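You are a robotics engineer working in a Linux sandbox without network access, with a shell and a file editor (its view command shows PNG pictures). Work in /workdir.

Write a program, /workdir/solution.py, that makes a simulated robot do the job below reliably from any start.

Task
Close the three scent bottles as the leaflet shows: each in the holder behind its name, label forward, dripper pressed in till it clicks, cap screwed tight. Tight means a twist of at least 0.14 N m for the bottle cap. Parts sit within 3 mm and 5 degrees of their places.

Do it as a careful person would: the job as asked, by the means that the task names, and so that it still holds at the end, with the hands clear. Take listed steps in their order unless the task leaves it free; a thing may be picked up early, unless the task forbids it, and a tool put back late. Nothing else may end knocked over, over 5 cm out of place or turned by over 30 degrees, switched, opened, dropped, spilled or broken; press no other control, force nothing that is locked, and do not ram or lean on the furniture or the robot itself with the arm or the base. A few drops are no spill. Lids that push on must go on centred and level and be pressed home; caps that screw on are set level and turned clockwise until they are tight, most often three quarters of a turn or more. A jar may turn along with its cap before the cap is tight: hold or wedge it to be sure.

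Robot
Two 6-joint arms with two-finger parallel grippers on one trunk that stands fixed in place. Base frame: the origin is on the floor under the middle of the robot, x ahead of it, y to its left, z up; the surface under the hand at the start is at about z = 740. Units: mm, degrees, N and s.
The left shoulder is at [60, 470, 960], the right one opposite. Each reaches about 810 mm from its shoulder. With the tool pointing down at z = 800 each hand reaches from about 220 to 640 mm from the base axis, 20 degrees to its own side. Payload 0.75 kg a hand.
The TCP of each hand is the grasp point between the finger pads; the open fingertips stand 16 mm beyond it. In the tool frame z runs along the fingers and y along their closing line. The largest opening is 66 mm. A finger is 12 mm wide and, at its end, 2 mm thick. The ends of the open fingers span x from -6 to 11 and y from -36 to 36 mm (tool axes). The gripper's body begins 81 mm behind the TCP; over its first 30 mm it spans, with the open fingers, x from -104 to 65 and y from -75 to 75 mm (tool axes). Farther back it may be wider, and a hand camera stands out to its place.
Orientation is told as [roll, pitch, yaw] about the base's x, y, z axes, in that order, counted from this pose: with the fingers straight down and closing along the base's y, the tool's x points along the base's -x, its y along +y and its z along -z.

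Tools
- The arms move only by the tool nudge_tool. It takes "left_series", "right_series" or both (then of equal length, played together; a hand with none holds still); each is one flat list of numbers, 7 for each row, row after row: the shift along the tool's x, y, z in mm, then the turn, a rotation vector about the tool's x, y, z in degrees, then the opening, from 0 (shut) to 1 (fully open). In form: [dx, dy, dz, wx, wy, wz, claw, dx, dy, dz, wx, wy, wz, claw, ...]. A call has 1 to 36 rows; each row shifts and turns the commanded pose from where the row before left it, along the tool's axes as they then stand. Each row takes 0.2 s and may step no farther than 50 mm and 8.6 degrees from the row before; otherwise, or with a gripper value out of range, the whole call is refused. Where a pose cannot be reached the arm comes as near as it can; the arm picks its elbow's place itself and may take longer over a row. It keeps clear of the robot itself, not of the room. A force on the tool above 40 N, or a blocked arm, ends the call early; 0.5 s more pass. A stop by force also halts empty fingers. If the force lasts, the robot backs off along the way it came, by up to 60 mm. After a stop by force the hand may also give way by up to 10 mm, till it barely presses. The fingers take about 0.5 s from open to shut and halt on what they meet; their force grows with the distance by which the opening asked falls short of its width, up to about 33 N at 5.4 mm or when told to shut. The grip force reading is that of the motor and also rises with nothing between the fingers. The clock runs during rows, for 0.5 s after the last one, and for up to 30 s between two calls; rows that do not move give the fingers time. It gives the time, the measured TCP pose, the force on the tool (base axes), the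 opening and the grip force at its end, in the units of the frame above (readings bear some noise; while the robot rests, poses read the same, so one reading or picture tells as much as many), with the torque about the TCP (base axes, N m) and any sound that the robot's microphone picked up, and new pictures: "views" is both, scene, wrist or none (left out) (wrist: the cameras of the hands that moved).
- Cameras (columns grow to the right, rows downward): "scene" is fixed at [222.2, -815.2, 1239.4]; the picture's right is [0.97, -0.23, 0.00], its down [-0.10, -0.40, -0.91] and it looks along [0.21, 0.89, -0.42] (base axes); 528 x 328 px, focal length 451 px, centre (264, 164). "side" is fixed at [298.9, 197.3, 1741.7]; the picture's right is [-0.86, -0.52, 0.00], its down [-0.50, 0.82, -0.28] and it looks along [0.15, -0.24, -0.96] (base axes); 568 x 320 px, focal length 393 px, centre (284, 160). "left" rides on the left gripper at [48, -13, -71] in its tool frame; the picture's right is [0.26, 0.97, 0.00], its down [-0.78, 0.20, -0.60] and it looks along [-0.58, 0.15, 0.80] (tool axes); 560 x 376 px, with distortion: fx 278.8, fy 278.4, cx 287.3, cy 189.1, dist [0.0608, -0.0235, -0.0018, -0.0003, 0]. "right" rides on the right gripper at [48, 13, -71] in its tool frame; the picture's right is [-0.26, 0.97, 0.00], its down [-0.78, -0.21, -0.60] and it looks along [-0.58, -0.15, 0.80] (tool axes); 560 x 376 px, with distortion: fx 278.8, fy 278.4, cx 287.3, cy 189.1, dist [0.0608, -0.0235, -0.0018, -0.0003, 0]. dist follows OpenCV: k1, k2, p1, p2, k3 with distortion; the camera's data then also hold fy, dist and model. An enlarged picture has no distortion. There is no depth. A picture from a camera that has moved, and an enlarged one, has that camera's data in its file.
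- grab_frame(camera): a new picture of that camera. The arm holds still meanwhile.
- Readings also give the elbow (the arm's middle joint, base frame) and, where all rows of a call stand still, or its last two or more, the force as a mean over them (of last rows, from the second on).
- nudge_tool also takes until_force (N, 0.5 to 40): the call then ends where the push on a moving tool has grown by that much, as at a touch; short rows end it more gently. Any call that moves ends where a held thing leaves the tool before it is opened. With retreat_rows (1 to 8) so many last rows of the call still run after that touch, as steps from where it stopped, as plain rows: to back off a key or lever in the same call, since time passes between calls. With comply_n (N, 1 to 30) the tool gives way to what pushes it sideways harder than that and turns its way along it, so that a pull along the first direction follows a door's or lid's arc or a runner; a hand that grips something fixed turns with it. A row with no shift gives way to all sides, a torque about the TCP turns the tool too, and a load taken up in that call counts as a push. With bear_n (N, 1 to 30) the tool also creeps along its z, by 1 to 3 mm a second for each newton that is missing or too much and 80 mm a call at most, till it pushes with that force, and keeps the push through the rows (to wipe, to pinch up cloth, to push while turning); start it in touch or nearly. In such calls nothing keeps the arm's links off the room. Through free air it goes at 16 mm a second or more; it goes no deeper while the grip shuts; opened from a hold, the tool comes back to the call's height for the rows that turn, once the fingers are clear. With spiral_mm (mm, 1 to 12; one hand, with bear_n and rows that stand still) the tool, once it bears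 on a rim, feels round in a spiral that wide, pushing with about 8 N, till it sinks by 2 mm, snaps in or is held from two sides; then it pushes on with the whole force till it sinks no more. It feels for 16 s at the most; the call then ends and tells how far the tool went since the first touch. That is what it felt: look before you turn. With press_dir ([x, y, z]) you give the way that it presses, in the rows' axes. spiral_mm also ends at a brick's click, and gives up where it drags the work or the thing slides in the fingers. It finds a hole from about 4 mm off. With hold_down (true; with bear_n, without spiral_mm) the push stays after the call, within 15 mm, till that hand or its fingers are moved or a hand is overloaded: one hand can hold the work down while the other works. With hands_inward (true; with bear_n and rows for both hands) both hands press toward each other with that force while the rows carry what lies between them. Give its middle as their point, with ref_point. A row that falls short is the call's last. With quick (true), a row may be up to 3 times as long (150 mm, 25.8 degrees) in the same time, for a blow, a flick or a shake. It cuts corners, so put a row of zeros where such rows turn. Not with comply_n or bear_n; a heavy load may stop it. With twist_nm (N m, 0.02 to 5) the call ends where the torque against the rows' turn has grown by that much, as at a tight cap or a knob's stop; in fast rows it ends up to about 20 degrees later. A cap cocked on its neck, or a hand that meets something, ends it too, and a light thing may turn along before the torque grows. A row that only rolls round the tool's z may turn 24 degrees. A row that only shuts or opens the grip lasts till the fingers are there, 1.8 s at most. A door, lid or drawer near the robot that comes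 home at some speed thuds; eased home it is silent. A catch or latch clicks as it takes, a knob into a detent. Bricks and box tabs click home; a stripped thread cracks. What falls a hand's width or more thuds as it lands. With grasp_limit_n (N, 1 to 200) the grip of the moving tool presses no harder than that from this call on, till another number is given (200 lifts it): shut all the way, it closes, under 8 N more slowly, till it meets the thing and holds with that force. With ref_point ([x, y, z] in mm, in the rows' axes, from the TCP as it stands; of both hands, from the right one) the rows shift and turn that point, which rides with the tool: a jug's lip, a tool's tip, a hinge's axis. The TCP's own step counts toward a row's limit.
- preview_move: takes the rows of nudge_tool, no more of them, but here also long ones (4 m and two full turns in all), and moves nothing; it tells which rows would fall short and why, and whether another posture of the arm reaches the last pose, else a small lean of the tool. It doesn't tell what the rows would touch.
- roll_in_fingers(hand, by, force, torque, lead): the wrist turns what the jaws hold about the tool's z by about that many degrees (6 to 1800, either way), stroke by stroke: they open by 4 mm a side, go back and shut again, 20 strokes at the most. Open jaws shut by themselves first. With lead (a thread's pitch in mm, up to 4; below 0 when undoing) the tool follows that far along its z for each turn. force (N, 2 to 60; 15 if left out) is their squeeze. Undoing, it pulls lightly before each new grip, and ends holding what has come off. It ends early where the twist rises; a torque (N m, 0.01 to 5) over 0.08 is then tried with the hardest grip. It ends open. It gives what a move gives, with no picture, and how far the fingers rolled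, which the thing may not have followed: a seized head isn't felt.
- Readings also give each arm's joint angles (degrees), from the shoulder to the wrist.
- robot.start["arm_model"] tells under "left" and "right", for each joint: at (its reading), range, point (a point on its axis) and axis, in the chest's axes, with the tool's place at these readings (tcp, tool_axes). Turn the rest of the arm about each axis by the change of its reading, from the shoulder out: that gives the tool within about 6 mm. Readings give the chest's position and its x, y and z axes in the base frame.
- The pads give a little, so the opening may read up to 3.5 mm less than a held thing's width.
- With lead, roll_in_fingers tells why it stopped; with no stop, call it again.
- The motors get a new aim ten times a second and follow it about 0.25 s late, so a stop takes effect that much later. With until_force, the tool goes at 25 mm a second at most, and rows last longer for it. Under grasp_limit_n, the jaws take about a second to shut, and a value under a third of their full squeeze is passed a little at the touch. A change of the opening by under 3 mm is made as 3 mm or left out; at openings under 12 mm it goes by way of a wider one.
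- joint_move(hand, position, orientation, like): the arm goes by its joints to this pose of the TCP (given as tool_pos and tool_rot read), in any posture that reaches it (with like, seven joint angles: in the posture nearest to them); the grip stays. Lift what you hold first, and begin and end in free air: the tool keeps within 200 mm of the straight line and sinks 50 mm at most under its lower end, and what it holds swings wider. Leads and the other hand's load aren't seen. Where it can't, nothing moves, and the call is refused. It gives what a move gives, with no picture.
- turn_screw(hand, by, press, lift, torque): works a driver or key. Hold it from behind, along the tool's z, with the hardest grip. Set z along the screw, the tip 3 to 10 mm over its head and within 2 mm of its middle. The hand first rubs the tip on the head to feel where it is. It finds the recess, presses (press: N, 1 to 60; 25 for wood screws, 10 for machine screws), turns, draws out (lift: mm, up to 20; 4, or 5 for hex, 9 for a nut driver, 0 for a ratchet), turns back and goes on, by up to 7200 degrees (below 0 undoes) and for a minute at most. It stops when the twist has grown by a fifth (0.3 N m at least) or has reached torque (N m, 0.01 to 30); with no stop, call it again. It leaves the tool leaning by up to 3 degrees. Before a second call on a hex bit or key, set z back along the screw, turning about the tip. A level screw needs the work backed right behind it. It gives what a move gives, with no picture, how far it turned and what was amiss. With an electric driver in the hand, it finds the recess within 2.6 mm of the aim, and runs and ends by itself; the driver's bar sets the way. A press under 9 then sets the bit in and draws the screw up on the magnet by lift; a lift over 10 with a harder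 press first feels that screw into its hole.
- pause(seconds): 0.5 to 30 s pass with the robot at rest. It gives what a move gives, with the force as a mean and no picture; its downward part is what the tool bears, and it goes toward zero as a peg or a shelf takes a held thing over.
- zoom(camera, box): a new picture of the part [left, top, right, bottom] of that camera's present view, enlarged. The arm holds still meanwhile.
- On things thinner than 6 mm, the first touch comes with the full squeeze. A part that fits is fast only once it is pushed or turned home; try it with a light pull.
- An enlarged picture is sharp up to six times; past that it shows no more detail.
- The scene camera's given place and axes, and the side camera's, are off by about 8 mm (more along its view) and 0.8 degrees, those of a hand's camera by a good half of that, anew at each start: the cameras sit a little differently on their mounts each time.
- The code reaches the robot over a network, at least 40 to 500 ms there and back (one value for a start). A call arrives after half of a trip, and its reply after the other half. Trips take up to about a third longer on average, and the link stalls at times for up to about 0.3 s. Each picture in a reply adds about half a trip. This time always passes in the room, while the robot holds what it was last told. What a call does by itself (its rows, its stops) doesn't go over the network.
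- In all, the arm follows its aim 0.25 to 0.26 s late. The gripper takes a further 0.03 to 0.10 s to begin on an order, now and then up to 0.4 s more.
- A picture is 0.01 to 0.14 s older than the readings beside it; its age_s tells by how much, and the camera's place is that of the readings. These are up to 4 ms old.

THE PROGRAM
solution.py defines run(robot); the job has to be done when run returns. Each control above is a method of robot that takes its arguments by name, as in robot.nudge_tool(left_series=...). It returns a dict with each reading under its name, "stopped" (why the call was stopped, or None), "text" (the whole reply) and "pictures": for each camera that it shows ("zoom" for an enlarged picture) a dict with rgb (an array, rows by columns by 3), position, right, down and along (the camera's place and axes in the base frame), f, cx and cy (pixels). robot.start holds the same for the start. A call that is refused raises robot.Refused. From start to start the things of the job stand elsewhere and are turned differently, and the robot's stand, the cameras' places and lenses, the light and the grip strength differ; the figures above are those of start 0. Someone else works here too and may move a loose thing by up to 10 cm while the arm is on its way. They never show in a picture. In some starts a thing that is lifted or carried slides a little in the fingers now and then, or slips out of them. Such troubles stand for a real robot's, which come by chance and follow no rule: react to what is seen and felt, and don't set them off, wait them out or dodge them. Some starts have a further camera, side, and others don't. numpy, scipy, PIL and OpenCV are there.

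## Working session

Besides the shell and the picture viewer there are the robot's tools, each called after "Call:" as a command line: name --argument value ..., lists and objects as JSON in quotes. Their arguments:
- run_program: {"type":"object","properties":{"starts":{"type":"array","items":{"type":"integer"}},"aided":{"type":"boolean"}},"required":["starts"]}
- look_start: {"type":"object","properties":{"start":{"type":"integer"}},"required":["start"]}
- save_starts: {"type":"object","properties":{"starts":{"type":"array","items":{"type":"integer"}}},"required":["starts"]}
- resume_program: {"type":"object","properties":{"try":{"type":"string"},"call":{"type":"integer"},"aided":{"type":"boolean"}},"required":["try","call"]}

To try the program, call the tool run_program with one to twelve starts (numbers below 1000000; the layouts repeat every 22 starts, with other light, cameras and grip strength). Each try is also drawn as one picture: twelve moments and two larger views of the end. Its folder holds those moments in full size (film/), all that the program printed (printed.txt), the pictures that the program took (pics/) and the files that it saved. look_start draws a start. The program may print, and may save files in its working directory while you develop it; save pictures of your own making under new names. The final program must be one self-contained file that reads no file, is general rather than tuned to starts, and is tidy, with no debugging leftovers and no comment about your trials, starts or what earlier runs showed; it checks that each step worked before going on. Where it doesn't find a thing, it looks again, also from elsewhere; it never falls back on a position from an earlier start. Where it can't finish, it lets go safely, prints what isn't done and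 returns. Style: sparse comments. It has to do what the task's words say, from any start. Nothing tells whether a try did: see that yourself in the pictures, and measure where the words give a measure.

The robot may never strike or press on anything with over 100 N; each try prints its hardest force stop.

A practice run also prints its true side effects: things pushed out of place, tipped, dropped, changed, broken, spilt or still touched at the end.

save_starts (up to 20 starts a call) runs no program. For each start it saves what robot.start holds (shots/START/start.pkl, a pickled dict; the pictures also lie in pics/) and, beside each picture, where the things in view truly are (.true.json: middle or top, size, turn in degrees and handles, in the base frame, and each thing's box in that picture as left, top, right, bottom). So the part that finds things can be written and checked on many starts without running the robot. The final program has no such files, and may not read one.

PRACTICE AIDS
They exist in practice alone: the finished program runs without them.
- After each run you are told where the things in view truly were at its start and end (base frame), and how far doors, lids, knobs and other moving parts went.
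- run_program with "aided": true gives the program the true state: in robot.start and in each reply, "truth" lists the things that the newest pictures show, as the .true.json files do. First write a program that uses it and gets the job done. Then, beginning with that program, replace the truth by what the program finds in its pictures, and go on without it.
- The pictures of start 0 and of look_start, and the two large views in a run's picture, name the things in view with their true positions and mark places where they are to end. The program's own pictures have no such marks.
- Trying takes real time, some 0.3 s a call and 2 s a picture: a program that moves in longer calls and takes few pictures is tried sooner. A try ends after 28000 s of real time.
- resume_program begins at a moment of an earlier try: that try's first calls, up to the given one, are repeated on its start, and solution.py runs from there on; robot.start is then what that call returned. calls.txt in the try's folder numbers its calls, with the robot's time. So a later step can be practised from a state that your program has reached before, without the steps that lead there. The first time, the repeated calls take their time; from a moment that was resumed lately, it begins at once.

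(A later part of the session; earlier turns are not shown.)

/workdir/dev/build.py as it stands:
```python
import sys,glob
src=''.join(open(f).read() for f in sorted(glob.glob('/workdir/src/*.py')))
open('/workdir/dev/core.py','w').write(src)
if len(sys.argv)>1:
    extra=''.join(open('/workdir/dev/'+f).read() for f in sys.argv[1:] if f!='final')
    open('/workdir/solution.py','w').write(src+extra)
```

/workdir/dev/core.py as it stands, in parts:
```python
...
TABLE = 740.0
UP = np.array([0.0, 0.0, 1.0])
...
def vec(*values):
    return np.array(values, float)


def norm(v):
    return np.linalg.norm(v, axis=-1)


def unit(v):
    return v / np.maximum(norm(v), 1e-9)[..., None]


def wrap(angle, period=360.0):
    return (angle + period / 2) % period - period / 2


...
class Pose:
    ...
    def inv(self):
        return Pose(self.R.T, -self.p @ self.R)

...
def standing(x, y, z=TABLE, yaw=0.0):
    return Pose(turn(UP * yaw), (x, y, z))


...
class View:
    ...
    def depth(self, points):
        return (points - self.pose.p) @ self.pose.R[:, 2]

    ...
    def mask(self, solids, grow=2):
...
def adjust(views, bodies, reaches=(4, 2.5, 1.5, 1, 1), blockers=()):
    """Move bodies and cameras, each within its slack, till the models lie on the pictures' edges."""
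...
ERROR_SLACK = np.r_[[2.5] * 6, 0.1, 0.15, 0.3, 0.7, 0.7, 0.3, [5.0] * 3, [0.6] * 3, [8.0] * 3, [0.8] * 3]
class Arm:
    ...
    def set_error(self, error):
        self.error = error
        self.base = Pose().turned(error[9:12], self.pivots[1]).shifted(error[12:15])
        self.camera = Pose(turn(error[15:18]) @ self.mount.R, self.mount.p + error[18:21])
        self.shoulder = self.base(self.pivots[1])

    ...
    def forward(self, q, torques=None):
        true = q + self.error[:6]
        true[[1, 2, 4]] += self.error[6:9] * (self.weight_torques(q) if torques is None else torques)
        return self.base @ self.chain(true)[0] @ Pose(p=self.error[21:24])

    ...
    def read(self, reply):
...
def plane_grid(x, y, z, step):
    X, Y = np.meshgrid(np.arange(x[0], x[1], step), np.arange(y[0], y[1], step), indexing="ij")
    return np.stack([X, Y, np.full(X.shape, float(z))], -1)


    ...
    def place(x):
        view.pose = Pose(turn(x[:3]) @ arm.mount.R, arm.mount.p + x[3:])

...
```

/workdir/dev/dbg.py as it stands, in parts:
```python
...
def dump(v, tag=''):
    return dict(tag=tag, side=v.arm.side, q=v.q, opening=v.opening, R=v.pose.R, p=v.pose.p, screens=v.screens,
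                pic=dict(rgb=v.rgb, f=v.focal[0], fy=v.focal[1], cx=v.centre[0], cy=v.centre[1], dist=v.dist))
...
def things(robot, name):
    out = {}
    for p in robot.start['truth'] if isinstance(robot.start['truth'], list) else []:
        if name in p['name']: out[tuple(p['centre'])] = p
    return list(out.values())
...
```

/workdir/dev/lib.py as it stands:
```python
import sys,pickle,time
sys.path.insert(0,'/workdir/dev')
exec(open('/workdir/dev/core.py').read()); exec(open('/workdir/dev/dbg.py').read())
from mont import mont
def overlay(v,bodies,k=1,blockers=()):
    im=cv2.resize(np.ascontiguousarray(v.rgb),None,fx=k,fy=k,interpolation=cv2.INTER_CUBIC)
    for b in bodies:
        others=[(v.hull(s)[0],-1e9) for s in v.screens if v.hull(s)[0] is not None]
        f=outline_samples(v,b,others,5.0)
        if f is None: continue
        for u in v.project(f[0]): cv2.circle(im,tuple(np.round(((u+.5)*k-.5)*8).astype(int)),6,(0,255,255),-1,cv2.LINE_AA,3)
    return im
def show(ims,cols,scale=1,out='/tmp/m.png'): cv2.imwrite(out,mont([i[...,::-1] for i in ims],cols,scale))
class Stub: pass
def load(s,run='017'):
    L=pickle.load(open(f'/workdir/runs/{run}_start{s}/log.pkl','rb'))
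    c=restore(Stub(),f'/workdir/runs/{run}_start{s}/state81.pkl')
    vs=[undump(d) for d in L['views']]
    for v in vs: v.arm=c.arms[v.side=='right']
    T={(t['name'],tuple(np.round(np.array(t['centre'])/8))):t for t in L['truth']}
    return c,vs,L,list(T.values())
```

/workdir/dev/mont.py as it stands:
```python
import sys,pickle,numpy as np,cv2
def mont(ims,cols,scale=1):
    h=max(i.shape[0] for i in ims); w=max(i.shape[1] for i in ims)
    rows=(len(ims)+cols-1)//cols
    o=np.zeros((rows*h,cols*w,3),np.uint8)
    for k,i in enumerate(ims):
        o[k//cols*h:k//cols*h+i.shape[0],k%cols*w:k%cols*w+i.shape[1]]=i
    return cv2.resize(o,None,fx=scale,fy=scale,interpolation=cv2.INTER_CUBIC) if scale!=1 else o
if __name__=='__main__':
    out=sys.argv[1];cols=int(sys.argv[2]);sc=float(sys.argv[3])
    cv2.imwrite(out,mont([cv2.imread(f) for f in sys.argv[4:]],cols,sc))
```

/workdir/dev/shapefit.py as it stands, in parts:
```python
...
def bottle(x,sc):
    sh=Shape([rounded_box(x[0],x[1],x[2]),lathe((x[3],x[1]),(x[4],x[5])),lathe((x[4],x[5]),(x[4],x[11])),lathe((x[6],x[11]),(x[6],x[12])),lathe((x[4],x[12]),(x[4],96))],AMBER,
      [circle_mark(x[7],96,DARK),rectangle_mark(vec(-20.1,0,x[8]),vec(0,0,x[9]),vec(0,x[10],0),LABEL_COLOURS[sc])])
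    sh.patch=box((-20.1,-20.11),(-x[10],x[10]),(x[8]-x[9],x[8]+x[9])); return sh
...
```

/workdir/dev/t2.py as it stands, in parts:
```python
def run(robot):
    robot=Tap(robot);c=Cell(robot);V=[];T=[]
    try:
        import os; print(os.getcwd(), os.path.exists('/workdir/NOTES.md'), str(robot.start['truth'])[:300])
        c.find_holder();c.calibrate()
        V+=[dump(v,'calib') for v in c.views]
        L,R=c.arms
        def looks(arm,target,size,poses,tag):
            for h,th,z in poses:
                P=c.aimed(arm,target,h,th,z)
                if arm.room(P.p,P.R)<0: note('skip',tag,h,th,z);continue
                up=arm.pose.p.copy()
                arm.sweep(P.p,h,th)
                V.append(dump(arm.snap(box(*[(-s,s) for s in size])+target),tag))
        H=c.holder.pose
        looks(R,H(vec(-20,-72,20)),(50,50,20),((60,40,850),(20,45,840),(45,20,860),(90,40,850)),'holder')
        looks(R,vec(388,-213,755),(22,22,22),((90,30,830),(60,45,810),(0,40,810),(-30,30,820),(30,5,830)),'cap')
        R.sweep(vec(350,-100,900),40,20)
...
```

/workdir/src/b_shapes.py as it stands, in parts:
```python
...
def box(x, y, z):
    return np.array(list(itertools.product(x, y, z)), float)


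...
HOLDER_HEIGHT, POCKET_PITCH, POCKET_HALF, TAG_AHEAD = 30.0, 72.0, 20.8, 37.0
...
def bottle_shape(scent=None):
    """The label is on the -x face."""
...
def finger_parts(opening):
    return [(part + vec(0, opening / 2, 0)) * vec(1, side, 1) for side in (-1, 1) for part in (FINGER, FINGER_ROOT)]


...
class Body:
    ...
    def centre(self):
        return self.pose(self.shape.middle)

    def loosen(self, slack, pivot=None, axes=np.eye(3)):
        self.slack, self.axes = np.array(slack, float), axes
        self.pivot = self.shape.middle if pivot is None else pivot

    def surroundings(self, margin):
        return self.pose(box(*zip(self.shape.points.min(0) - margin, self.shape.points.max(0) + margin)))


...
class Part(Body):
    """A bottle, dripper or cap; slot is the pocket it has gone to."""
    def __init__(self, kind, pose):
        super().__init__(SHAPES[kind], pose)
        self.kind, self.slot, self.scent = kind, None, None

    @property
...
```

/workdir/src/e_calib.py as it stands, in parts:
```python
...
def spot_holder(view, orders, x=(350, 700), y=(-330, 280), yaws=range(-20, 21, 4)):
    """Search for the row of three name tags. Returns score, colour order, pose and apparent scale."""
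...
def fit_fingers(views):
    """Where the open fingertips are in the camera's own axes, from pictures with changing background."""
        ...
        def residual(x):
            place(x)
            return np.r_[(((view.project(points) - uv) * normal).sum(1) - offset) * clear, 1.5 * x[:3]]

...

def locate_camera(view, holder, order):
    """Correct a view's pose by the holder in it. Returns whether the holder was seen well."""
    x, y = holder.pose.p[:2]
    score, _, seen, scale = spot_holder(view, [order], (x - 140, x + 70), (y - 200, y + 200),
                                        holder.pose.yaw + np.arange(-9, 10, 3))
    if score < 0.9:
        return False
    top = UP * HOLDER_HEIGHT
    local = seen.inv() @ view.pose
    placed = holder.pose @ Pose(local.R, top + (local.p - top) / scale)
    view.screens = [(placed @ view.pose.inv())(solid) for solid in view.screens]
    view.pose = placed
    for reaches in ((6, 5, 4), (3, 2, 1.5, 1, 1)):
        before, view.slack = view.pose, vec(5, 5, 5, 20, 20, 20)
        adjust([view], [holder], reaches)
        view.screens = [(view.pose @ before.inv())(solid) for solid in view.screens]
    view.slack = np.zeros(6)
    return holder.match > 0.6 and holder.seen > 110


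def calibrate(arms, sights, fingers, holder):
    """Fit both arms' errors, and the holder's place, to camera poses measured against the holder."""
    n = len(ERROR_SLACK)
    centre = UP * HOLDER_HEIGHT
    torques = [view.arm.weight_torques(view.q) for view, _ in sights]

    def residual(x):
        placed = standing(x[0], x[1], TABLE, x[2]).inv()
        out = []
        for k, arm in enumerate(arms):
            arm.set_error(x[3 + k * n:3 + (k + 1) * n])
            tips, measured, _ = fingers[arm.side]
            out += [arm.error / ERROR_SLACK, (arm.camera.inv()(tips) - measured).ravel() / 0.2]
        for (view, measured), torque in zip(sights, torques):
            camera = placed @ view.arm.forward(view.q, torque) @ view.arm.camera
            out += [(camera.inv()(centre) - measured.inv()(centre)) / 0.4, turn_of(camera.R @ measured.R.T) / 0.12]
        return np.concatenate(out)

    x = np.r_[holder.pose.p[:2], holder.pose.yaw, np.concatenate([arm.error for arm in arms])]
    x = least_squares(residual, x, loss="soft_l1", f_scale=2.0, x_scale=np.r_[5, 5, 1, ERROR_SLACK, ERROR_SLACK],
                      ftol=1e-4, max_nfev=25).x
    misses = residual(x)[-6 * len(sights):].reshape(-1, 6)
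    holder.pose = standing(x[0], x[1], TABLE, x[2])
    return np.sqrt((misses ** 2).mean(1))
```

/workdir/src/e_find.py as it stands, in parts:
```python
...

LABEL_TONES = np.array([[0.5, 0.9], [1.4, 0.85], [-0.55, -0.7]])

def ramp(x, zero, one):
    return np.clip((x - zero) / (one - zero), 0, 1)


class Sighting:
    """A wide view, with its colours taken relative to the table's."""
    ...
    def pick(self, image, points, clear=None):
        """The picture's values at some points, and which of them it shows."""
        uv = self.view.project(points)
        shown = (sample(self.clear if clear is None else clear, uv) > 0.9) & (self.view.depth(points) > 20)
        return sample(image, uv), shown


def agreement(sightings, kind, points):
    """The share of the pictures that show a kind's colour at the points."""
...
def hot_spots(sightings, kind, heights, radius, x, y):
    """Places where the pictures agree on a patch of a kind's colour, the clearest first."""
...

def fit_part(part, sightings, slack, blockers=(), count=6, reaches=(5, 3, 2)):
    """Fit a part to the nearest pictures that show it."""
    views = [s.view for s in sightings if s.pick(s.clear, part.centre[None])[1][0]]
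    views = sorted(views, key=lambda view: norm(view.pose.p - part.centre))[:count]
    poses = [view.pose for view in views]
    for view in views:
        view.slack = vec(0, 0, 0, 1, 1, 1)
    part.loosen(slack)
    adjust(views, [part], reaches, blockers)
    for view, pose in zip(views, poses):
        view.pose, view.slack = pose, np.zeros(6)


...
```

```bash
cd /workdir && python3 - <<'E'
import re
p='src/e_calib.py';s=open(p).read()
a=s.index('def locate_camera');b=s.index('def calibrate(')
s=s[:a]+'''def guess_camera(view, holder, order):
    """A first guess of a camera's pose from the name tags in its picture, or None."""
    x, y = holder.pose.p[:2]
    score, _, seen, scale = spot_holder(view, [order], (x - 140, x + 70), (y - 200, y + 200),
                                        holder.pose.yaw + np.arange(-9, 10, 3))
    if score < 0.9:
        return None
    top, local = UP * HOLDER_HEIGHT, seen.inv() @ view.pose
    return holder.pose @ Pose(local.R, top + (local.p - top) / scale)


def locate_camera(wide, close, pose, mount, holder):
    """The camera's pose in the holder's axes, from a wide and an enlarged picture; None if it is unclear."""
    for view, reaches in ((wide, (6, 5, 4)), (wide, (3, 2, 1.5)), (close, (2, 1.5, 1, 0.7))):
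        view.pose, view.slack = pose, vec(5, 5, 5, 20, 20, 20)
        view.screens = [(pose @ mount.inv())(part) for part in finger_parts(view.opening)]
        adjust([view], [holder], reaches)
        pose = view.pose
    return holder.pose.inv() @ pose if holder.match > 0.55 and holder.seen > 110 else None


'''+s[b:]
s=s.replace('''    x = least_squares(residual, x, loss="soft_l1", f_scale=2.0, x_scale=np.r_[5, 5, 1, ERROR_SLACK, ERROR_SLACK],
                      ftol=1e-4, max_nfev=25).x
    misses = residual(x)[-6 * len(sights):].reshape(-1, 6)
''','''    scale, weights = np.r_[5, 5, 1, ERROR_SLACK, ERROR_SLACK], np.ones(len(residual(x)))
    for soft in (1e3, 1e3, 12, 6, 4, 3, 3, 3):
        now = residual(x)
        weights[-6 * len(sights):] = 1 / np.sqrt(1 + (now[-6 * len(sights):] / soft) ** 2)
        slopes = np.array([(residual(x + 0.01 * step) - now) / 0.01 for step in np.diag(scale)])
        x = x - scale * np.linalg.lstsq((slopes * weights).T, now * weights, rcond=None)[0]
    misses = residual(x)[-6 * len(sights):].reshape(-1, 6)
''')
open(p,'w').write(s.rstrip()+'\n\n\n')
E
python3 dev/build.py; cat > dev/cal2.py <<'E'
exec(open('/workdir/dev/lib.py').read())
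for s in map(int,sys.argv[1:]):
    c,vs,L,T=load(s);t0=time.time();sights=[];fingers={}
    for arm in c.arms:
        old=arm.error.copy();arm.set_error(old*0)
        V=[v for v in vs[:16] if v.arm is arm];fingers[arm.side]=fit_fingers(V)
        for v in V:
            v.pose=arm.forward(v.q)@arm.camera;g=guess_camera(v,c.holder,c.order)
            m=g and locate_camera(v,v,g,fingers[arm.side][2],c.holder)
            if m: sights.append((v,m))
    t1=time.time();m=calibrate(c.arms,sights,fingers,c.holder)
    print(s,c.holder.pose.p,round(c.holder.pose.yaw,2),m.round(1),f'{t1-t0:.0f}s {time.time()-t1:.0f}s',flush=True)
    pickle.dump(([a.error for a in c.arms],c.holder.pose.R,c.holder.pose.p),open(f'/workdir/runs/017_start{s}/recal.pkl','wb'))
E
(python3 dev/cal2.py 22 23 24 25 26 27 > /tmp/a.txt & python3 dev/cal2.py 28 29 30 31 32 33 > /tmp/b.txt; wait); cat /tmp/a.txt /tmp/b.txt
```

```text
22 [538.02 -33.41 740.  ] 0.03 [0.9 0.5 0.9 0.6 1.3 2.7 1.6 0.9 0.8 0.7 0.7 0.8 1.4 5.4 1.4 1.1] 3s 1s
23 [ 539.6 -132.6  740. ] -0.29 [0.3 1.6 0.4 0.5 0.9 0.5 0.5 0.5 0.4 0.6 0.7 0.8 0.6 0.6 0.9] 2s 1s
24 [538.49 -29.3  740.  ] 0.25 [ 1.3 16.   0.6  0.6  0.7  2.2  1.5  0.7  0.6  0.6  0.9  0.7  0.8  1.   0.6  0.5] 3s 1s
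25 [540.47 -29.36 740.  ] -0.06 [0.5 0.5 0.5 0.3 0.7 0.7 0.8 0.4 0.7 0.4 0.7 0.4 0.5 1.4 1.  0.3] 3s 1s
26 [545.96 -77.93 740.  ] 0.51 [0.5 1.2 0.4 0.6 1.5 1.  0.7 0.7 0.4 0.6 0.4 0.8 3.1 0.9 0.4] 2s 1s
27 [537.66 -29.21 740.  ] 0.12 [0.9 0.2 1.1 0.5 1.1 3.1 0.8 0.8 0.7 0.8 1.4 0.7 1.  1.4 1.2 0.6] 2s 1s
28 [538.74 -25.99 740.  ] 0.58 [ 0.5  0.7  1.   1.5  1.3 34.   0.9  0.7  0.4  0.5  0.4  0.5  0.9  2.3  1.3  0.7] 3s 1s
29 [540.08 -32.7  740.  ] -0.17 [0.8 0.4 1.  0.3 0.7 4.2 0.9 0.6 0.7 0.5 0.6 0.4 0.8 2.4 1.3 0.5] 2s 1s
30 [ 537.75 -129.88  740.  ] 0.12 [0.9 0.3 0.8 0.8 0.3 0.5 0.9 0.9 0.9 0.6 1.3 4.2 1.5 0.6] 2s 1s
31 [545.73 -26.68 740.  ] 0.33 [0.3 0.5 0.6 0.5 0.9 1.2 0.7 0.6 0.5 0.4 0.7 0.5 1.2 8.  1.3 0.6] 2s 1s
32 [543.16 -31.17 740.  ] -0.24 [0.5 0.6 0.4 0.2 0.9 0.5 0.5 0.7 0.6 0.5 0.4 0.6 0.7 0.6 0.9 0.8] 3s 1s
33 [537.02 -34.84 740.  ] -0.63 [0.6 0.3 0.9 0.1 0.6 3.3 1.3 0.8 0.8 0.4 1.  1.  0.9 7.  1.  0.6] 3s 1s
```

```bash
cd /workdir && python3 - <<'E'
p='dev/lib.py';s=open(p).read()
s=s.replace("""    T={(t['name']""","""    import os
    if os.path.exists(f'/workdir/runs/{run}_start{s}/recal.pkl'):
        E,R,p=pickle.load(open(f'/workdir/runs/{run}_start{s}/recal.pkl','rb'));c.holder.pose=Pose(R,p)
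        for a,e in zip(c.arms,E): a.set_error(e)
        for v in vs:
            t=v.arm.forward(v.q);v.pose=t@v.arm.camera;v.screens=[t(x) for x in finger_parts(v.opening)]
    T={(t['name']""")
open(p,'w').write(s)

p='src/e_find.py';s=open(p).read()
a=s.index('def fit_part');
s=s[:a]+'''def fit_part(part, sightings, slack, blockers, reaches):
    """Fit a part to the nearest pictures that show it."""
    views = [s.view for s in sightings if s.pick(s.clear, part.centre[None])[1][0]]
    views = sorted(views, key=lambda view: norm(view.pose.p - part.centre))[:6]
    poses = [view.pose for view in views]
    for view in views:
        view.slack = vec(0, 0, 0, 1, 1, 1)
    part.loosen(slack)
    adjust(views, [part], reaches, blockers)
    for view, pose in zip(views, poses):
        view.pose, view.slack = pose, np.zeros(6)


def read_label(bottle, sightings, blockers):
    """Add what the pictures show of the four faces, and turn the bottle's axes so that the label is on the -x one.

    While no label has been seen, the least seen face takes its place."""
    white = box((-20,), (-9, -3, 3, 9), (43.5, 47.7, 52))
    coloured = box((-20,), (-12, -10, 10, 12), (31, 35, 61, 65))
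    for sighting in sightings:
        view = sighting.view
        nearer = [s for b in blockers if view.depth(b.centre) < view.depth(bottle.centre) for s in b.solids()]
        clear = sighting.clear * ~view.mask(nearer, 1)
        for face in range(4):
            pose = bottle.pose @ standing(0, 0, 0, 90 * face)
            ray = view.pose.p - pose(white.mean(0))
            facing = unit(ray) @ -pose.R[:, 0]
            (middle, a), (bands, b) = (sighting.pick(sighting.tones, pose(p), clear) for p in (white, coloured))
            if facing > 0.2 and min(a.mean(), b.mean()) > 0.4:
                whiteness = (ramp(middle[a, 0], -0.8, -0.4) * ramp(middle[a, 1], -0.1, 0.2)).mean()
                weight = a.mean() * min(1.0, facing * view.focal[0] / norm(ray)) ** 2
                bottle.faces[face] += weight * np.r_[1, whiteness, np.median(bands[b, 1:], 0)]
    seen, whiteness = bottle.faces[:, 0], bottle.faces[:, 1]
    misses = norm(bottle.faces[:, None, 2:] / np.maximum(seen, 1e-6)[:, None, None] - LABEL_TONES)
    labelled = whiteness / (seen + 0.04) * ramp(misses.min(1), 0.7, 0.45)
    face = labelled.argmax() if labelled.max() > 0.45 else (seen - whiteness).argmin()
    note("label", labelled, seen, bottle.faces[face, 2:] / max(seen[face], 1e-6))
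    bottle.pose, bottle.faces = bottle.pose @ standing(0, 0, 0, 90 * face), np.roll(bottle.faces, -face, 0)
    bottle.scent = int(misses[face].argmin()) if labelled.max() > 0.45 else None
    bottle.shape = bottle_shape(bottle.scent)


def find_parts(kind, count, sightings, x, y, known):
    """The best matches of a kind that stand on the table, apart from the known things."""
    heights, radius = {"bottle": ((15, 50, 85), 17), "cap": ((8, 22), 14), "dripper": ((15,), 9)}[kind]
    spots = [spot for spot in hot_spots(sightings, kind, heights, radius, x, y)
             if not any(body.covers(spot, radius / 2) for body in known)]
    guesses = [Part(kind, standing(*spot)) for spot in spots[:count + 4]]
    found = []
    for guess in guesses:
        blockers = known + found + (guesses[len(found) + 1:count] if kind == "bottle" else [])
        part = guess
        for _ in range(2):
            tried = [Part(kind, standing(*part.pose.p[:2], TABLE, yaw)) for yaw in ((0, 30, 60) if kind == "bottle" else (0,))]
            for part in tried:
                fit_part(part, sightings, (0, 0, 15 * (kind == "bottle"), 8, 8, 1), blockers, radius * vec(0.6, 0.4, 0.25, 0.2))
            part = max(tried, key=lambda part: part.match)
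            if norm(part.pose.p - guess.pose.p) < 4:
                break
        fit_part(part, sightings, (0, 0, 5 * (kind == "bottle"), 3, 3, 1.5), blockers, (2, 1.5))
        part.match *= ramp(agreement(sightings, kind, part.pose(np.outer(heights, UP))).mean(), 0.2, 0.5)
        found.append(part)
    best = []
    for part in sorted(found, key=lambda part: -part.match):
        if len(best) < count and part.match > 0.45 and not any(b.covers(part.pose.p, radius / 2) for b in known + best):
            best.append(part)
    note(kind, *[f"{p.pose.p[:2].round()}{p.match:.2f}" + "!" * (p not in best) for p in found])
    return best


class Relief:
    """Heights of everything that stands about, on a grid."""
    STEP, X, Y = 4.0, (100, 900), (-800, 800)
    BASE_FRONT, BASE_TOP = 205.0, 840.0

    def __init__(self, sightings, known):
        """The ground is raised wherever no picture shows the table through it, known things aside."""
        grid = plane_grid(self.X, self.Y, TABLE, 2 * self.STEP)
        points = grid[:, :, None] + np.arange(0, 260, 12.0)[:, None] * UP
        solids = [solid for body in known for solid in body.solids()]
        votes = []
        for sighting in sightings:
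            values, shown = sighting.pick(sighting.classes["table"], points, sighting.clear * ~sighting.view.mask(solids, 4))
            votes.append((values, shown & (norm(points - sighting.view.pose.p) < 700)))
        bare = sum((values * shown)[..., 0] for values, shown in votes) > 0.5 * sum(shown[..., 0] for _, shown in votes) - 0.01
        far_edge = ndimage.binary_opening(bare, np.ones((7, 7))) | (grid[..., 0] < 640)
        table, count = 0.0, 0.0
        for sighting, (values, shown) in zip(sightings, votes):
            eye = sighting.view.pose.p
            ends = eye + (points - eye) * ((eye[2] - TABLE) / np.maximum(eye[2] - points[..., 2:], 1))
            i, j = np.moveaxis(self.cells(ends) // 2, -1, 0)
            table, count = table + values * shown * far_edge[i, j], count + shown
        filled = np.cumprod((table < 0.2 * count + 0.01)[..., 1:], -1).sum(-1) * (count[..., 1] > 0)
        filled = ndimage.grey_opening(filled * (grid[..., 0] > self.BASE_FRONT + 40), 3)
        heights = np.where(grid[..., 0] < self.BASE_FRONT, self.BASE_TOP, TABLE + 12.0 * (filled + (filled > 0)))
        self.heights = np.kron(heights, np.ones((2, 2)))

    def cells(self, points):
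        index = np.round((points[..., :2] - vec(self.X[0], self.Y[0])) / self.STEP).astype(int)
        return np.clip(index, 0, (vec(np.ptp(self.X), np.ptp(self.Y)) / self.STEP).astype(int) - 1)


'''
s=s.replace("np.array([[0.5, 0.9], [1.4, 0.85], [-0.55, -0.7]])","np.array([[0.5, 0.65], [1.0, 0.45], [-0.55, -0.62]])")
open(p,'w').write(s)
p='src/b_shapes.py';s=open(p).read()
s=s.replace('''    def surroundings(''','''    def covers(self, point, margin):
        local = self.pose.inv()(vec(point[0], point[1], self.centre[2]))
        return bool((np.abs(local - self.shape.middle) < np.ptp(self.shape.points, axis=0) / 2 + margin).all())

    def surroundings(''')
s=s.replace("self.kind, self.slot, self.scent = kind, None, None","self.kind, self.slot, self.scent = kind, None, None\n        self.faces = np.zeros((4, 4))")
open(p,'w').write(s)
E
python3 dev/build.py; cat > dev/det1.py <<'E'
exec(open('/workdir/dev/lib.py').read())
names={'bottle':'scent bottle','cap':'bottle cap','dripper':'dripper'}
ims=[];NOTES=[]
def note(*a): NOTES.append(a)
for s in map(int,sys.argv[2:]):
    c,vs,L,T=load(s);t0=time.time();NOTES.clear()
    S=[Sighting(v,c.holder) for v in vs[16:]];y=c.holder.pose.p[1];good=[];line=''
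    for kind in names:
        tr=[t for t in T if t['name'].endswith(names[kind])]
        F=find_parts(kind,3,S,(230,720),(y-400,y+400),[c.holder]+good);good+=F
        line+=' '+kind[0].upper()
        for p in F: line+=f" {p.match:.2f}({min(norm(np.array(t['centre'][:2])-p.pose.p[:2]) for t in tr):.0f})"
        line+=' !'+str(max([x[-5:-1] for x in NOTES[-1] if x.endswith('!')],default=''))
    lab=''
    for b in [p for p in good if p.kind=='bottle']:
        read_label(b,S,[p for p in good if p is not b])
        t=min([t for t in T if t['name'].endswith('scent bottle')],key=lambda t:norm(np.array(t['centre'][:2])-b.pose.p[:2]))
        n=NOTES[-1];lab+=f" {t['name'][0]}:{'ser?'[3 if b.scent is None else b.scent]} {wrap(b.pose.yaw-t['yaw']-90):.0f} seen {n[2][n[1].argmax()]:.1f} {np.sort(n[1])[2:]} {n[3]}"
    t1=time.time();r=Relief(S,[c.holder]+good)
    print(s,line,'\n   ',lab,f'{t1-t0:.1f}s {time.time()-t1:.1f}s')
    ims.append(cv2.applyColorMap(np.clip((r.heights-740)*1.5,0,255).astype(np.uint8),cv2.COLORMAP_TURBO)[::-1,::-1,::-1])
show(ims,3,1.1,sys.argv[1])
E
(python3 dev/det1.py /tmp/a.png 22 23 24 25 26 27 > /tmp/a.txt & python3 dev/det1.py /tmp/b.png 28 29 30 31 32 33 > /tmp/b.txt; wait); cat /tmp/a.txt /tmp/b.txt; python3 dev/mont.py /tmp/m.png 1 1 /tmp/a.png /tmp/b.png
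```

```text
22  B 0.72(4) 0.70(3) 0.70(3) !0.16 C 0.95(4) 0.90(4) 0.84(4) !0.12 D 0.80(3) 0.77(3) 0.72(3) !0.38 
     e:e 1 seen 0.5 [0.   0.93] [0.88 0.37] s:s -1 seen 0.3 [0.   0.88] [0.41 0.46] r:r -2 seen 0.0 [0.  0.5] [-0.37 -0.4 ] 4.4s 0.7s
23  B 0.85(2) 0.81(4) 0.80(4) !0.07 C 1.00(2) 0.99(2) 0.97(3) !0.03 D 0.88(2) 0.88(2) 0.85(2) !0.31 
     r:r -1 seen 0.1 [0.   0.78] [-0.41 -0.49] s:s -1 seen 0.3 [0.  0.9] [0.5  0.55] e:e 1 seen 0.5 [0.   0.92] [1.03 0.46] 5.3s 0.6s
24  B 0.84(1) 0.83(1) 0.61(1) !0.15 C 1.00(2) 0.98(2) 0.92(2) !0.11 D 0.85(2) 0.79(2) 0.78(1) !0.40 
     r:? 0 seen 0.0 [0. 0.] [0. 0.] s:s -1 seen 0.3 [0.03 0.88] [0.5  0.54] e:e 2 seen 0.5 [0.   0.92] [0.96 0.4 ] 4.2s 0.6s
25  B 0.89(2) 0.87(3) 0.86(3) !0.10 C 1.00(2) 0.99(3) 0.97(3) !0.12 D 0.87(3) 0.83(3) 0.79(2) !0.37 
     r:r -1 seen 0.3 [0.02 0.87] [-0.39 -0.49] s:s 1 seen 0.2 [0.   0.86] [0.45 0.52] e:e 1 seen 0.5 [0.   0.92] [0.95 0.43] 4.3s 0.6s
26  B 0.79(8) 0.78(6) 0.74(7) !0.22 C 1.00(11) 0.95(11) 0.88(12) !0.00 D 0.85(9) 0.83(9) 0.76(8) !0.38 
     e:e -1 seen 0.5 [0.01 0.92] [0.99 0.41] r:r -0 seen 0.3 [0.   0.87] [-0.55 -0.58] s:s 1 seen 0.6 [0.   0.94] [0.5  0.61] 6.6s 0.8s
27  B 0.84(2) 0.81(1) 0.78(1) !0.24 C 1.00(1) 1.00(1) 0.95(0) !0.12 D 0.85(1) 0.83(1) 0.79(0) !0.41 
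     s:s 1 seen 0.1 [0.   0.63] [0.45 0.51] e:e -0 seen 0.2 [0.05 0.85] [1.01 0.49] r:r 1 seen 0.2 [0.   0.81] [-0.36 -0.48] 5.6s 0.6s
28  B 0.80(3) 0.78(4) 0.76(3) !0.14 C 1.00(5) 1.00(6) 0.94(5) !0.16 D 0.93(3) 0.83(2) 0.78(4) !0.38 
     r:r 1 seen 0.2 [0.   0.81] [-0.37 -0.47] e:e 2 seen 0.5 [0.   0.92] [0.91 0.4 ] s:s 2 seen 0.5 [0.   0.92] [0.46 0.53] 4.9s 0.7s
29  B 0.82(4) 0.78(4) 0.75(4) !0.16 C 1.00(4) 0.99(4) 0.98(3) !0.13 D 0.86(3) 0.82(4) 0.78(3) !0.41 
     e:? 0 seen 0.0 [0.02 0.41] [0.55 0.22] s:s 1 seen 0.3 [0.01 0.88] [0.52 0.54] r:r 1 seen 0.3 [0.   0.87] [-0.43 -0.51] 4.1s 0.6s
30  B 0.80(0) 0.80(1) 0.75(1) !0.12 C 0.98(1) 0.97(0) 0.97(1) !0.17 D 0.84(1) 0.82(1) 0.81(0) !0.31 
     e:e -1 seen 0.4 [0.   0.91] [0.84 0.35] r:r 2 seen 0.1 [0.03 0.67] [-0.26 -0.36] s:s 0 seen 0.4 [0.01 0.9 ] [0.43 0.49] 4.7s 0.6s
31  B 0.80(9) 0.77(8) 0.72(7) !0.15 C 1.00(10) 0.99(11) 0.93(11) !0.12 D 0.89(9) 0.80(10) 0.77(9) !0.37 
     e:e -0 seen 0.1 [0.03 0.61] [0.72 0.32] r:r 1 seen 0.2 [0.   0.84] [-0.34 -0.45] s:s -0 seen 0.3 [0.   0.88] [0.43 0.49] 4.9s 0.7s
32  B 0.85(4) 0.82(5) 0.78(6) !0.28 C 1.00(4) 1.00(4) 0.99(5) !0.17 D 0.82(5) 0.80(5) 0.80(5) !0.37 
     r:r 2 seen 0.0 [0.   0.52] [-0.32 -0.41] s:s 1 seen 0.2 [0.   0.79] [0.36 0.37] e:e 0 seen 0.4 [0.01 0.92] [0.91 0.4 ] 4.2s 0.7s
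33  B 0.80(3) 0.78(5) 0.72(5) !0.15 C 0.99(5) 0.99(7) 0.98(7) !0.16 D 0.81(5) 0.81(3) 0.80(4) !0.33 
     r:r -1 seen 0.1 [0.   0.68] [-0.42 -0.5 ] s:s 0 seen 0.2 [0.   0.86] [0.49 0.53] e:e 2 seen 0.3 [0.   0.89] [0.97 0.41] 4.9s 0.6s
```

View /tmp/m.png

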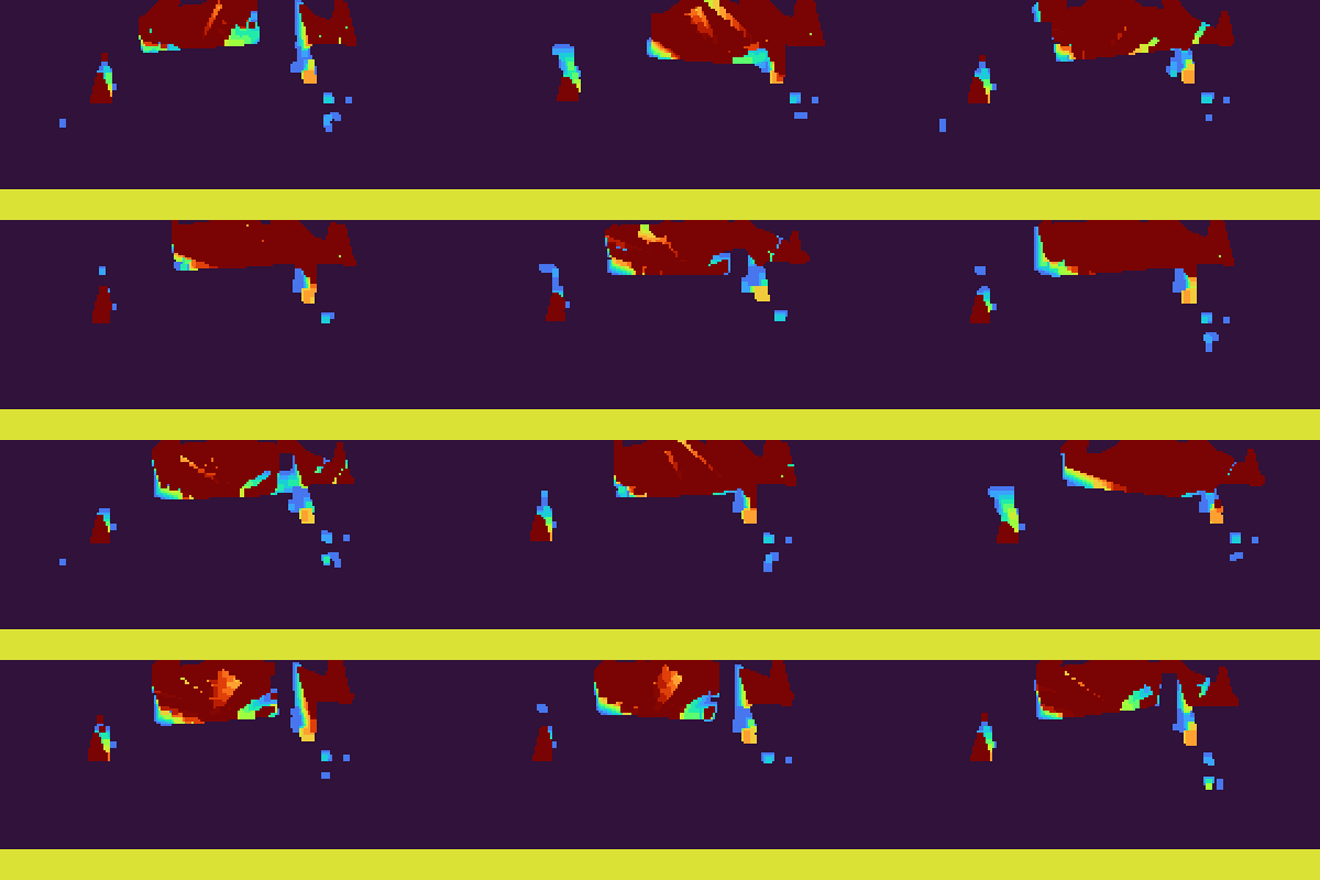

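```bash
cd /workdir && grep -E "down|press|both|TEXT" runs/012_start0/printed.txt | cut -c1-170; echo; grep -E "down|both" runs/013_start0/printed.txt | head -12| cut -c1-150; python3 - <<'E'
import pickle
L=pickle.load(open('runs/012_start0/log.pkl','rb'))
for r in L['rec']:
    if 'heard' in r[2]['text']: print({k:v for k,v in r[2].items() if not k.startswith(('left','right','text','truth'))})
E
```

```text
[317s #257] both [ -0.72   1.29 100.1 ] [ 536.24 -103.13  848.9 ] yaw 6.74 lean [0.49 0.11] moved [ 0.22  0.03 -0.15] 0.81 91 [ 537.52 -104.91  748.81] yaw 0.31 lean [-0.
[327s #269] both [ -0.31   0.38 100.45] [ 536.77 -104.07  849.2 ] yaw 6.66 lean [0.42 0.44] moved [0.02 0.01 0.04] 0.88 91 [ 537.62 -104.9   748.76] yaw 0.34 lean [-0.31 
[341s #284] down -3 [-0.46  0.41  1.07] [-0.08 -0.01  0.38] [-0.9  0.   2.7] [-0.13  0.23 -0.01]
[344s #288] both [-0.33 -0.37 94.99] [ 537.23 -104.98  843.59] yaw 6.35 lean [0.2  0.07] moved [-0.17 -0.12  3.29] 0.45 81 [ 538.04 -104.92  748.61] yaw 0.34 lean [-0.29 
[346s #289] down -8 [-1.22 -0.68 -0.98] [0.05 0.14 0.02] [2.  1.  7.8] [-0.29  0.28 -0.02]
[349s #293] both [ 2.97  2.03 88.75] [ 541.13 -102.35  837.39] yaw 6.69 lean [-0.72 -0.3 ] moved [ 2.26  1.59 -0.22] 0.51 71 [ 538.44 -104.91  748.65] yaw 0.21 lean [-0.1
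[350s #294] press 4 None [-2.04 -1.63 -4.08] [-0.42  0.27  0.07] [ 6.9  4.6 10.3] [-0.06 -0.04 -0.01]
[351s #295] TEXT nudge_tool ['heard: snap']
[351s #295] press 8 None [-1.2  -0.93 -3.46] [-0.24  0.14 -0.08] [ 4.6  4.6 10.2] [ 0.07 -0.41  0.02]
[354s #299] both [ 3.24  2.32 88.52] [ 540.66 -102.48  837.11] yaw 6.68 lean [-4.68 -3.66] moved [1.4  0.93 1.01] 0.47 71 [ 537.85 -105.14  748.58] yaw 0.49 lean [-0.27  
[356s #300] press 12 None [ 1.07  1.57 -4.14] [-0.13  0.27 -0.03] [-3.2 -2.2 13.4] [ 0.31 -0.44 -0.02]
[357s #301] press 16 None [ 1.9   2.09 -4.53] [ 0.31 -0.01  0.09] [ 2.3  2.2 18.1] [ 0.13 -0.19 -0.01]
[359s #305] both [-0.4   0.17 88.46] [ 535.93 -106.23  836.9 ] yaw 6.72 lean [1.46 1.34] moved [ 0.54  0.64 -0.2 ] 0.31 78 [ 536.92 -106.44  748.44] yaw 0.75 lean [-0.38 
[361s #306] press 20 None [ 1.73  1.09 -4.02] [ 0.64 -0.49 -0.  ] [17.6 13.6 26. ] [-0.17  0.04  0.02]
[362s #307] press 24 None [ 2.33  1.34 -4.  ] [ 0.79 -0.39 -0.43] [11.6  9.5 28.4] [ 0.22 -0.36  0.02]
[365s #311] both [ 0.4   0.44 86.82] [ 535.3  -106.79  835.25] yaw 7.15 lean [-3.86 -2.47] moved [ 1.52  1.03 -1.09] 0.43 71 [ 535.74 -106.94  748.43] yaw 1.02 lean [-0.5
[366s #312] press 28 None [ 4.22  4.34 -2.56] [ 0.98 -0.29 -0.27] [-3.6 -2.6 23.1] [ 0.39 -0.55  0.04]
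[368s #313] press 32 None [ 4.51  4.83 -2.34] [ 1.09 -0.44 -0.26] [ 0.3  2.  30.1] [ 0.34 -0.48  0.01]
[370s #317] both [-6.13 -6.63 85.08] [ 529.82 -112.7   833.58] yaw 7.02 lean [-1.68 -0.48] moved [-0.51 -0.52 -1.2 ] 0.57 66 [ 536.62 -105.64  748.59] yaw 0.97 lean [-0.5
[374s #322] both [-6.64 -6.38 86.56] [ 529.58 -112.07  835.18] yaw 6.99 lean [-4.93 -3.12] moved [-0.43 -0.25  0.81] 0.73 63 [ 536.83 -105.11  748.71] yaw 0.97 lean [-0.4

[423s #363] both [  1.52  -0.27 113.26] [ 538.38 -106.05  861.98] yaw 57.65 lean [-0.13  0.23] moved [ 0.13  0.06 -0.14] 0.95 132 [ 536.89 -105.7   74
[433s #375] both [  0.03   0.07 111.58] [ 537.   -105.76  860.37] yaw 57.61 lean [0.2  0.47] moved [-0.03 -0.26 -0.11] 0.91 130 [ 536.9  -105.74  748.
[435s #376] down 100 [0.48 0.26 1.9 ] [ 0.22 -0.09  0.24] [1.4 1.5 3.5] [-0.14  0.25  0.17]
[437s #377] down 92 [-0.31 -0.07 -0.32] [0.13 0.08 0.1 ] [2.1 1.  4.1] [-0.17  0.28  0.15]
[438s #378] down 86 [-0.9  -0.92 -2.93] [-0.07  0.19  0.03] [0.4 1.3 6.1] [-0.22  0.22  0.18]
[441s #382] both [ 0.37 -0.31 88.78] [ 537.81 -105.53  837.72] yaw 57.75 lean [-0.12  1.73] moved [-0.14 -0.89  0.  ] 0.84 114 [ 537.25 -105.19  748.9
[443s #383] down 82 [-1.94 -1.7  -6.73] [-0.7   0.2   0.34] [ 6.6  3.4 14.3] [-0.19  0.32  0.2 ]
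[446s #387] both [ 0.57 -0.16 88.8 ] [ 538.72 -105.09  837.67] yaw 57.43 lean [-0.06  1.7 ] moved [-0.25 -1.06  0.15] 0.88 111 [ 537.89 -105.    748.8
[448s #388] down 78 [ -3.01  -1.77 -10.76] [-0.83  0.64  0.36] [ 9.   2.5 14.7] [-0.15  0.36  0.23]
[450s #392] both [ 0.78 -0.15 88.81] [ 539.53 -105.09  837.73] yaw 57.50 lean [-0.45  1.83] moved [-0.36 -1.14  0.2 ] 0.82 112 [ 538.44 -105.03  748.9
[464s #402] both [-0.22 -0.23 88.03] [ 537.15 -105.8   836.76] yaw -33.12 lean [-2.43 -0.07] moved [ 0.55 -0.19  0.81] 0.77 105 [ 537.36 -105.3   748.
[487s #418] both [-0.19 -0.03 87.14] [ 536.97 -105.12  835.79] yaw -33.03 lean [-0.53 -0.1 ] moved [ 1.09 -0.28  1.65] 0.86 98 [ 537.18 -104.85  748.6
{'stopped': None, 'time_s': 351.4, 'chest position': [0.0, 0.1, 959.9], 'chest axes': [[1.0, 0.0, 0.0001], [0.0, 1.0, -0.0001], [-0.0001, 0.0001, 1.0]], 'heard': 'snap'}
```

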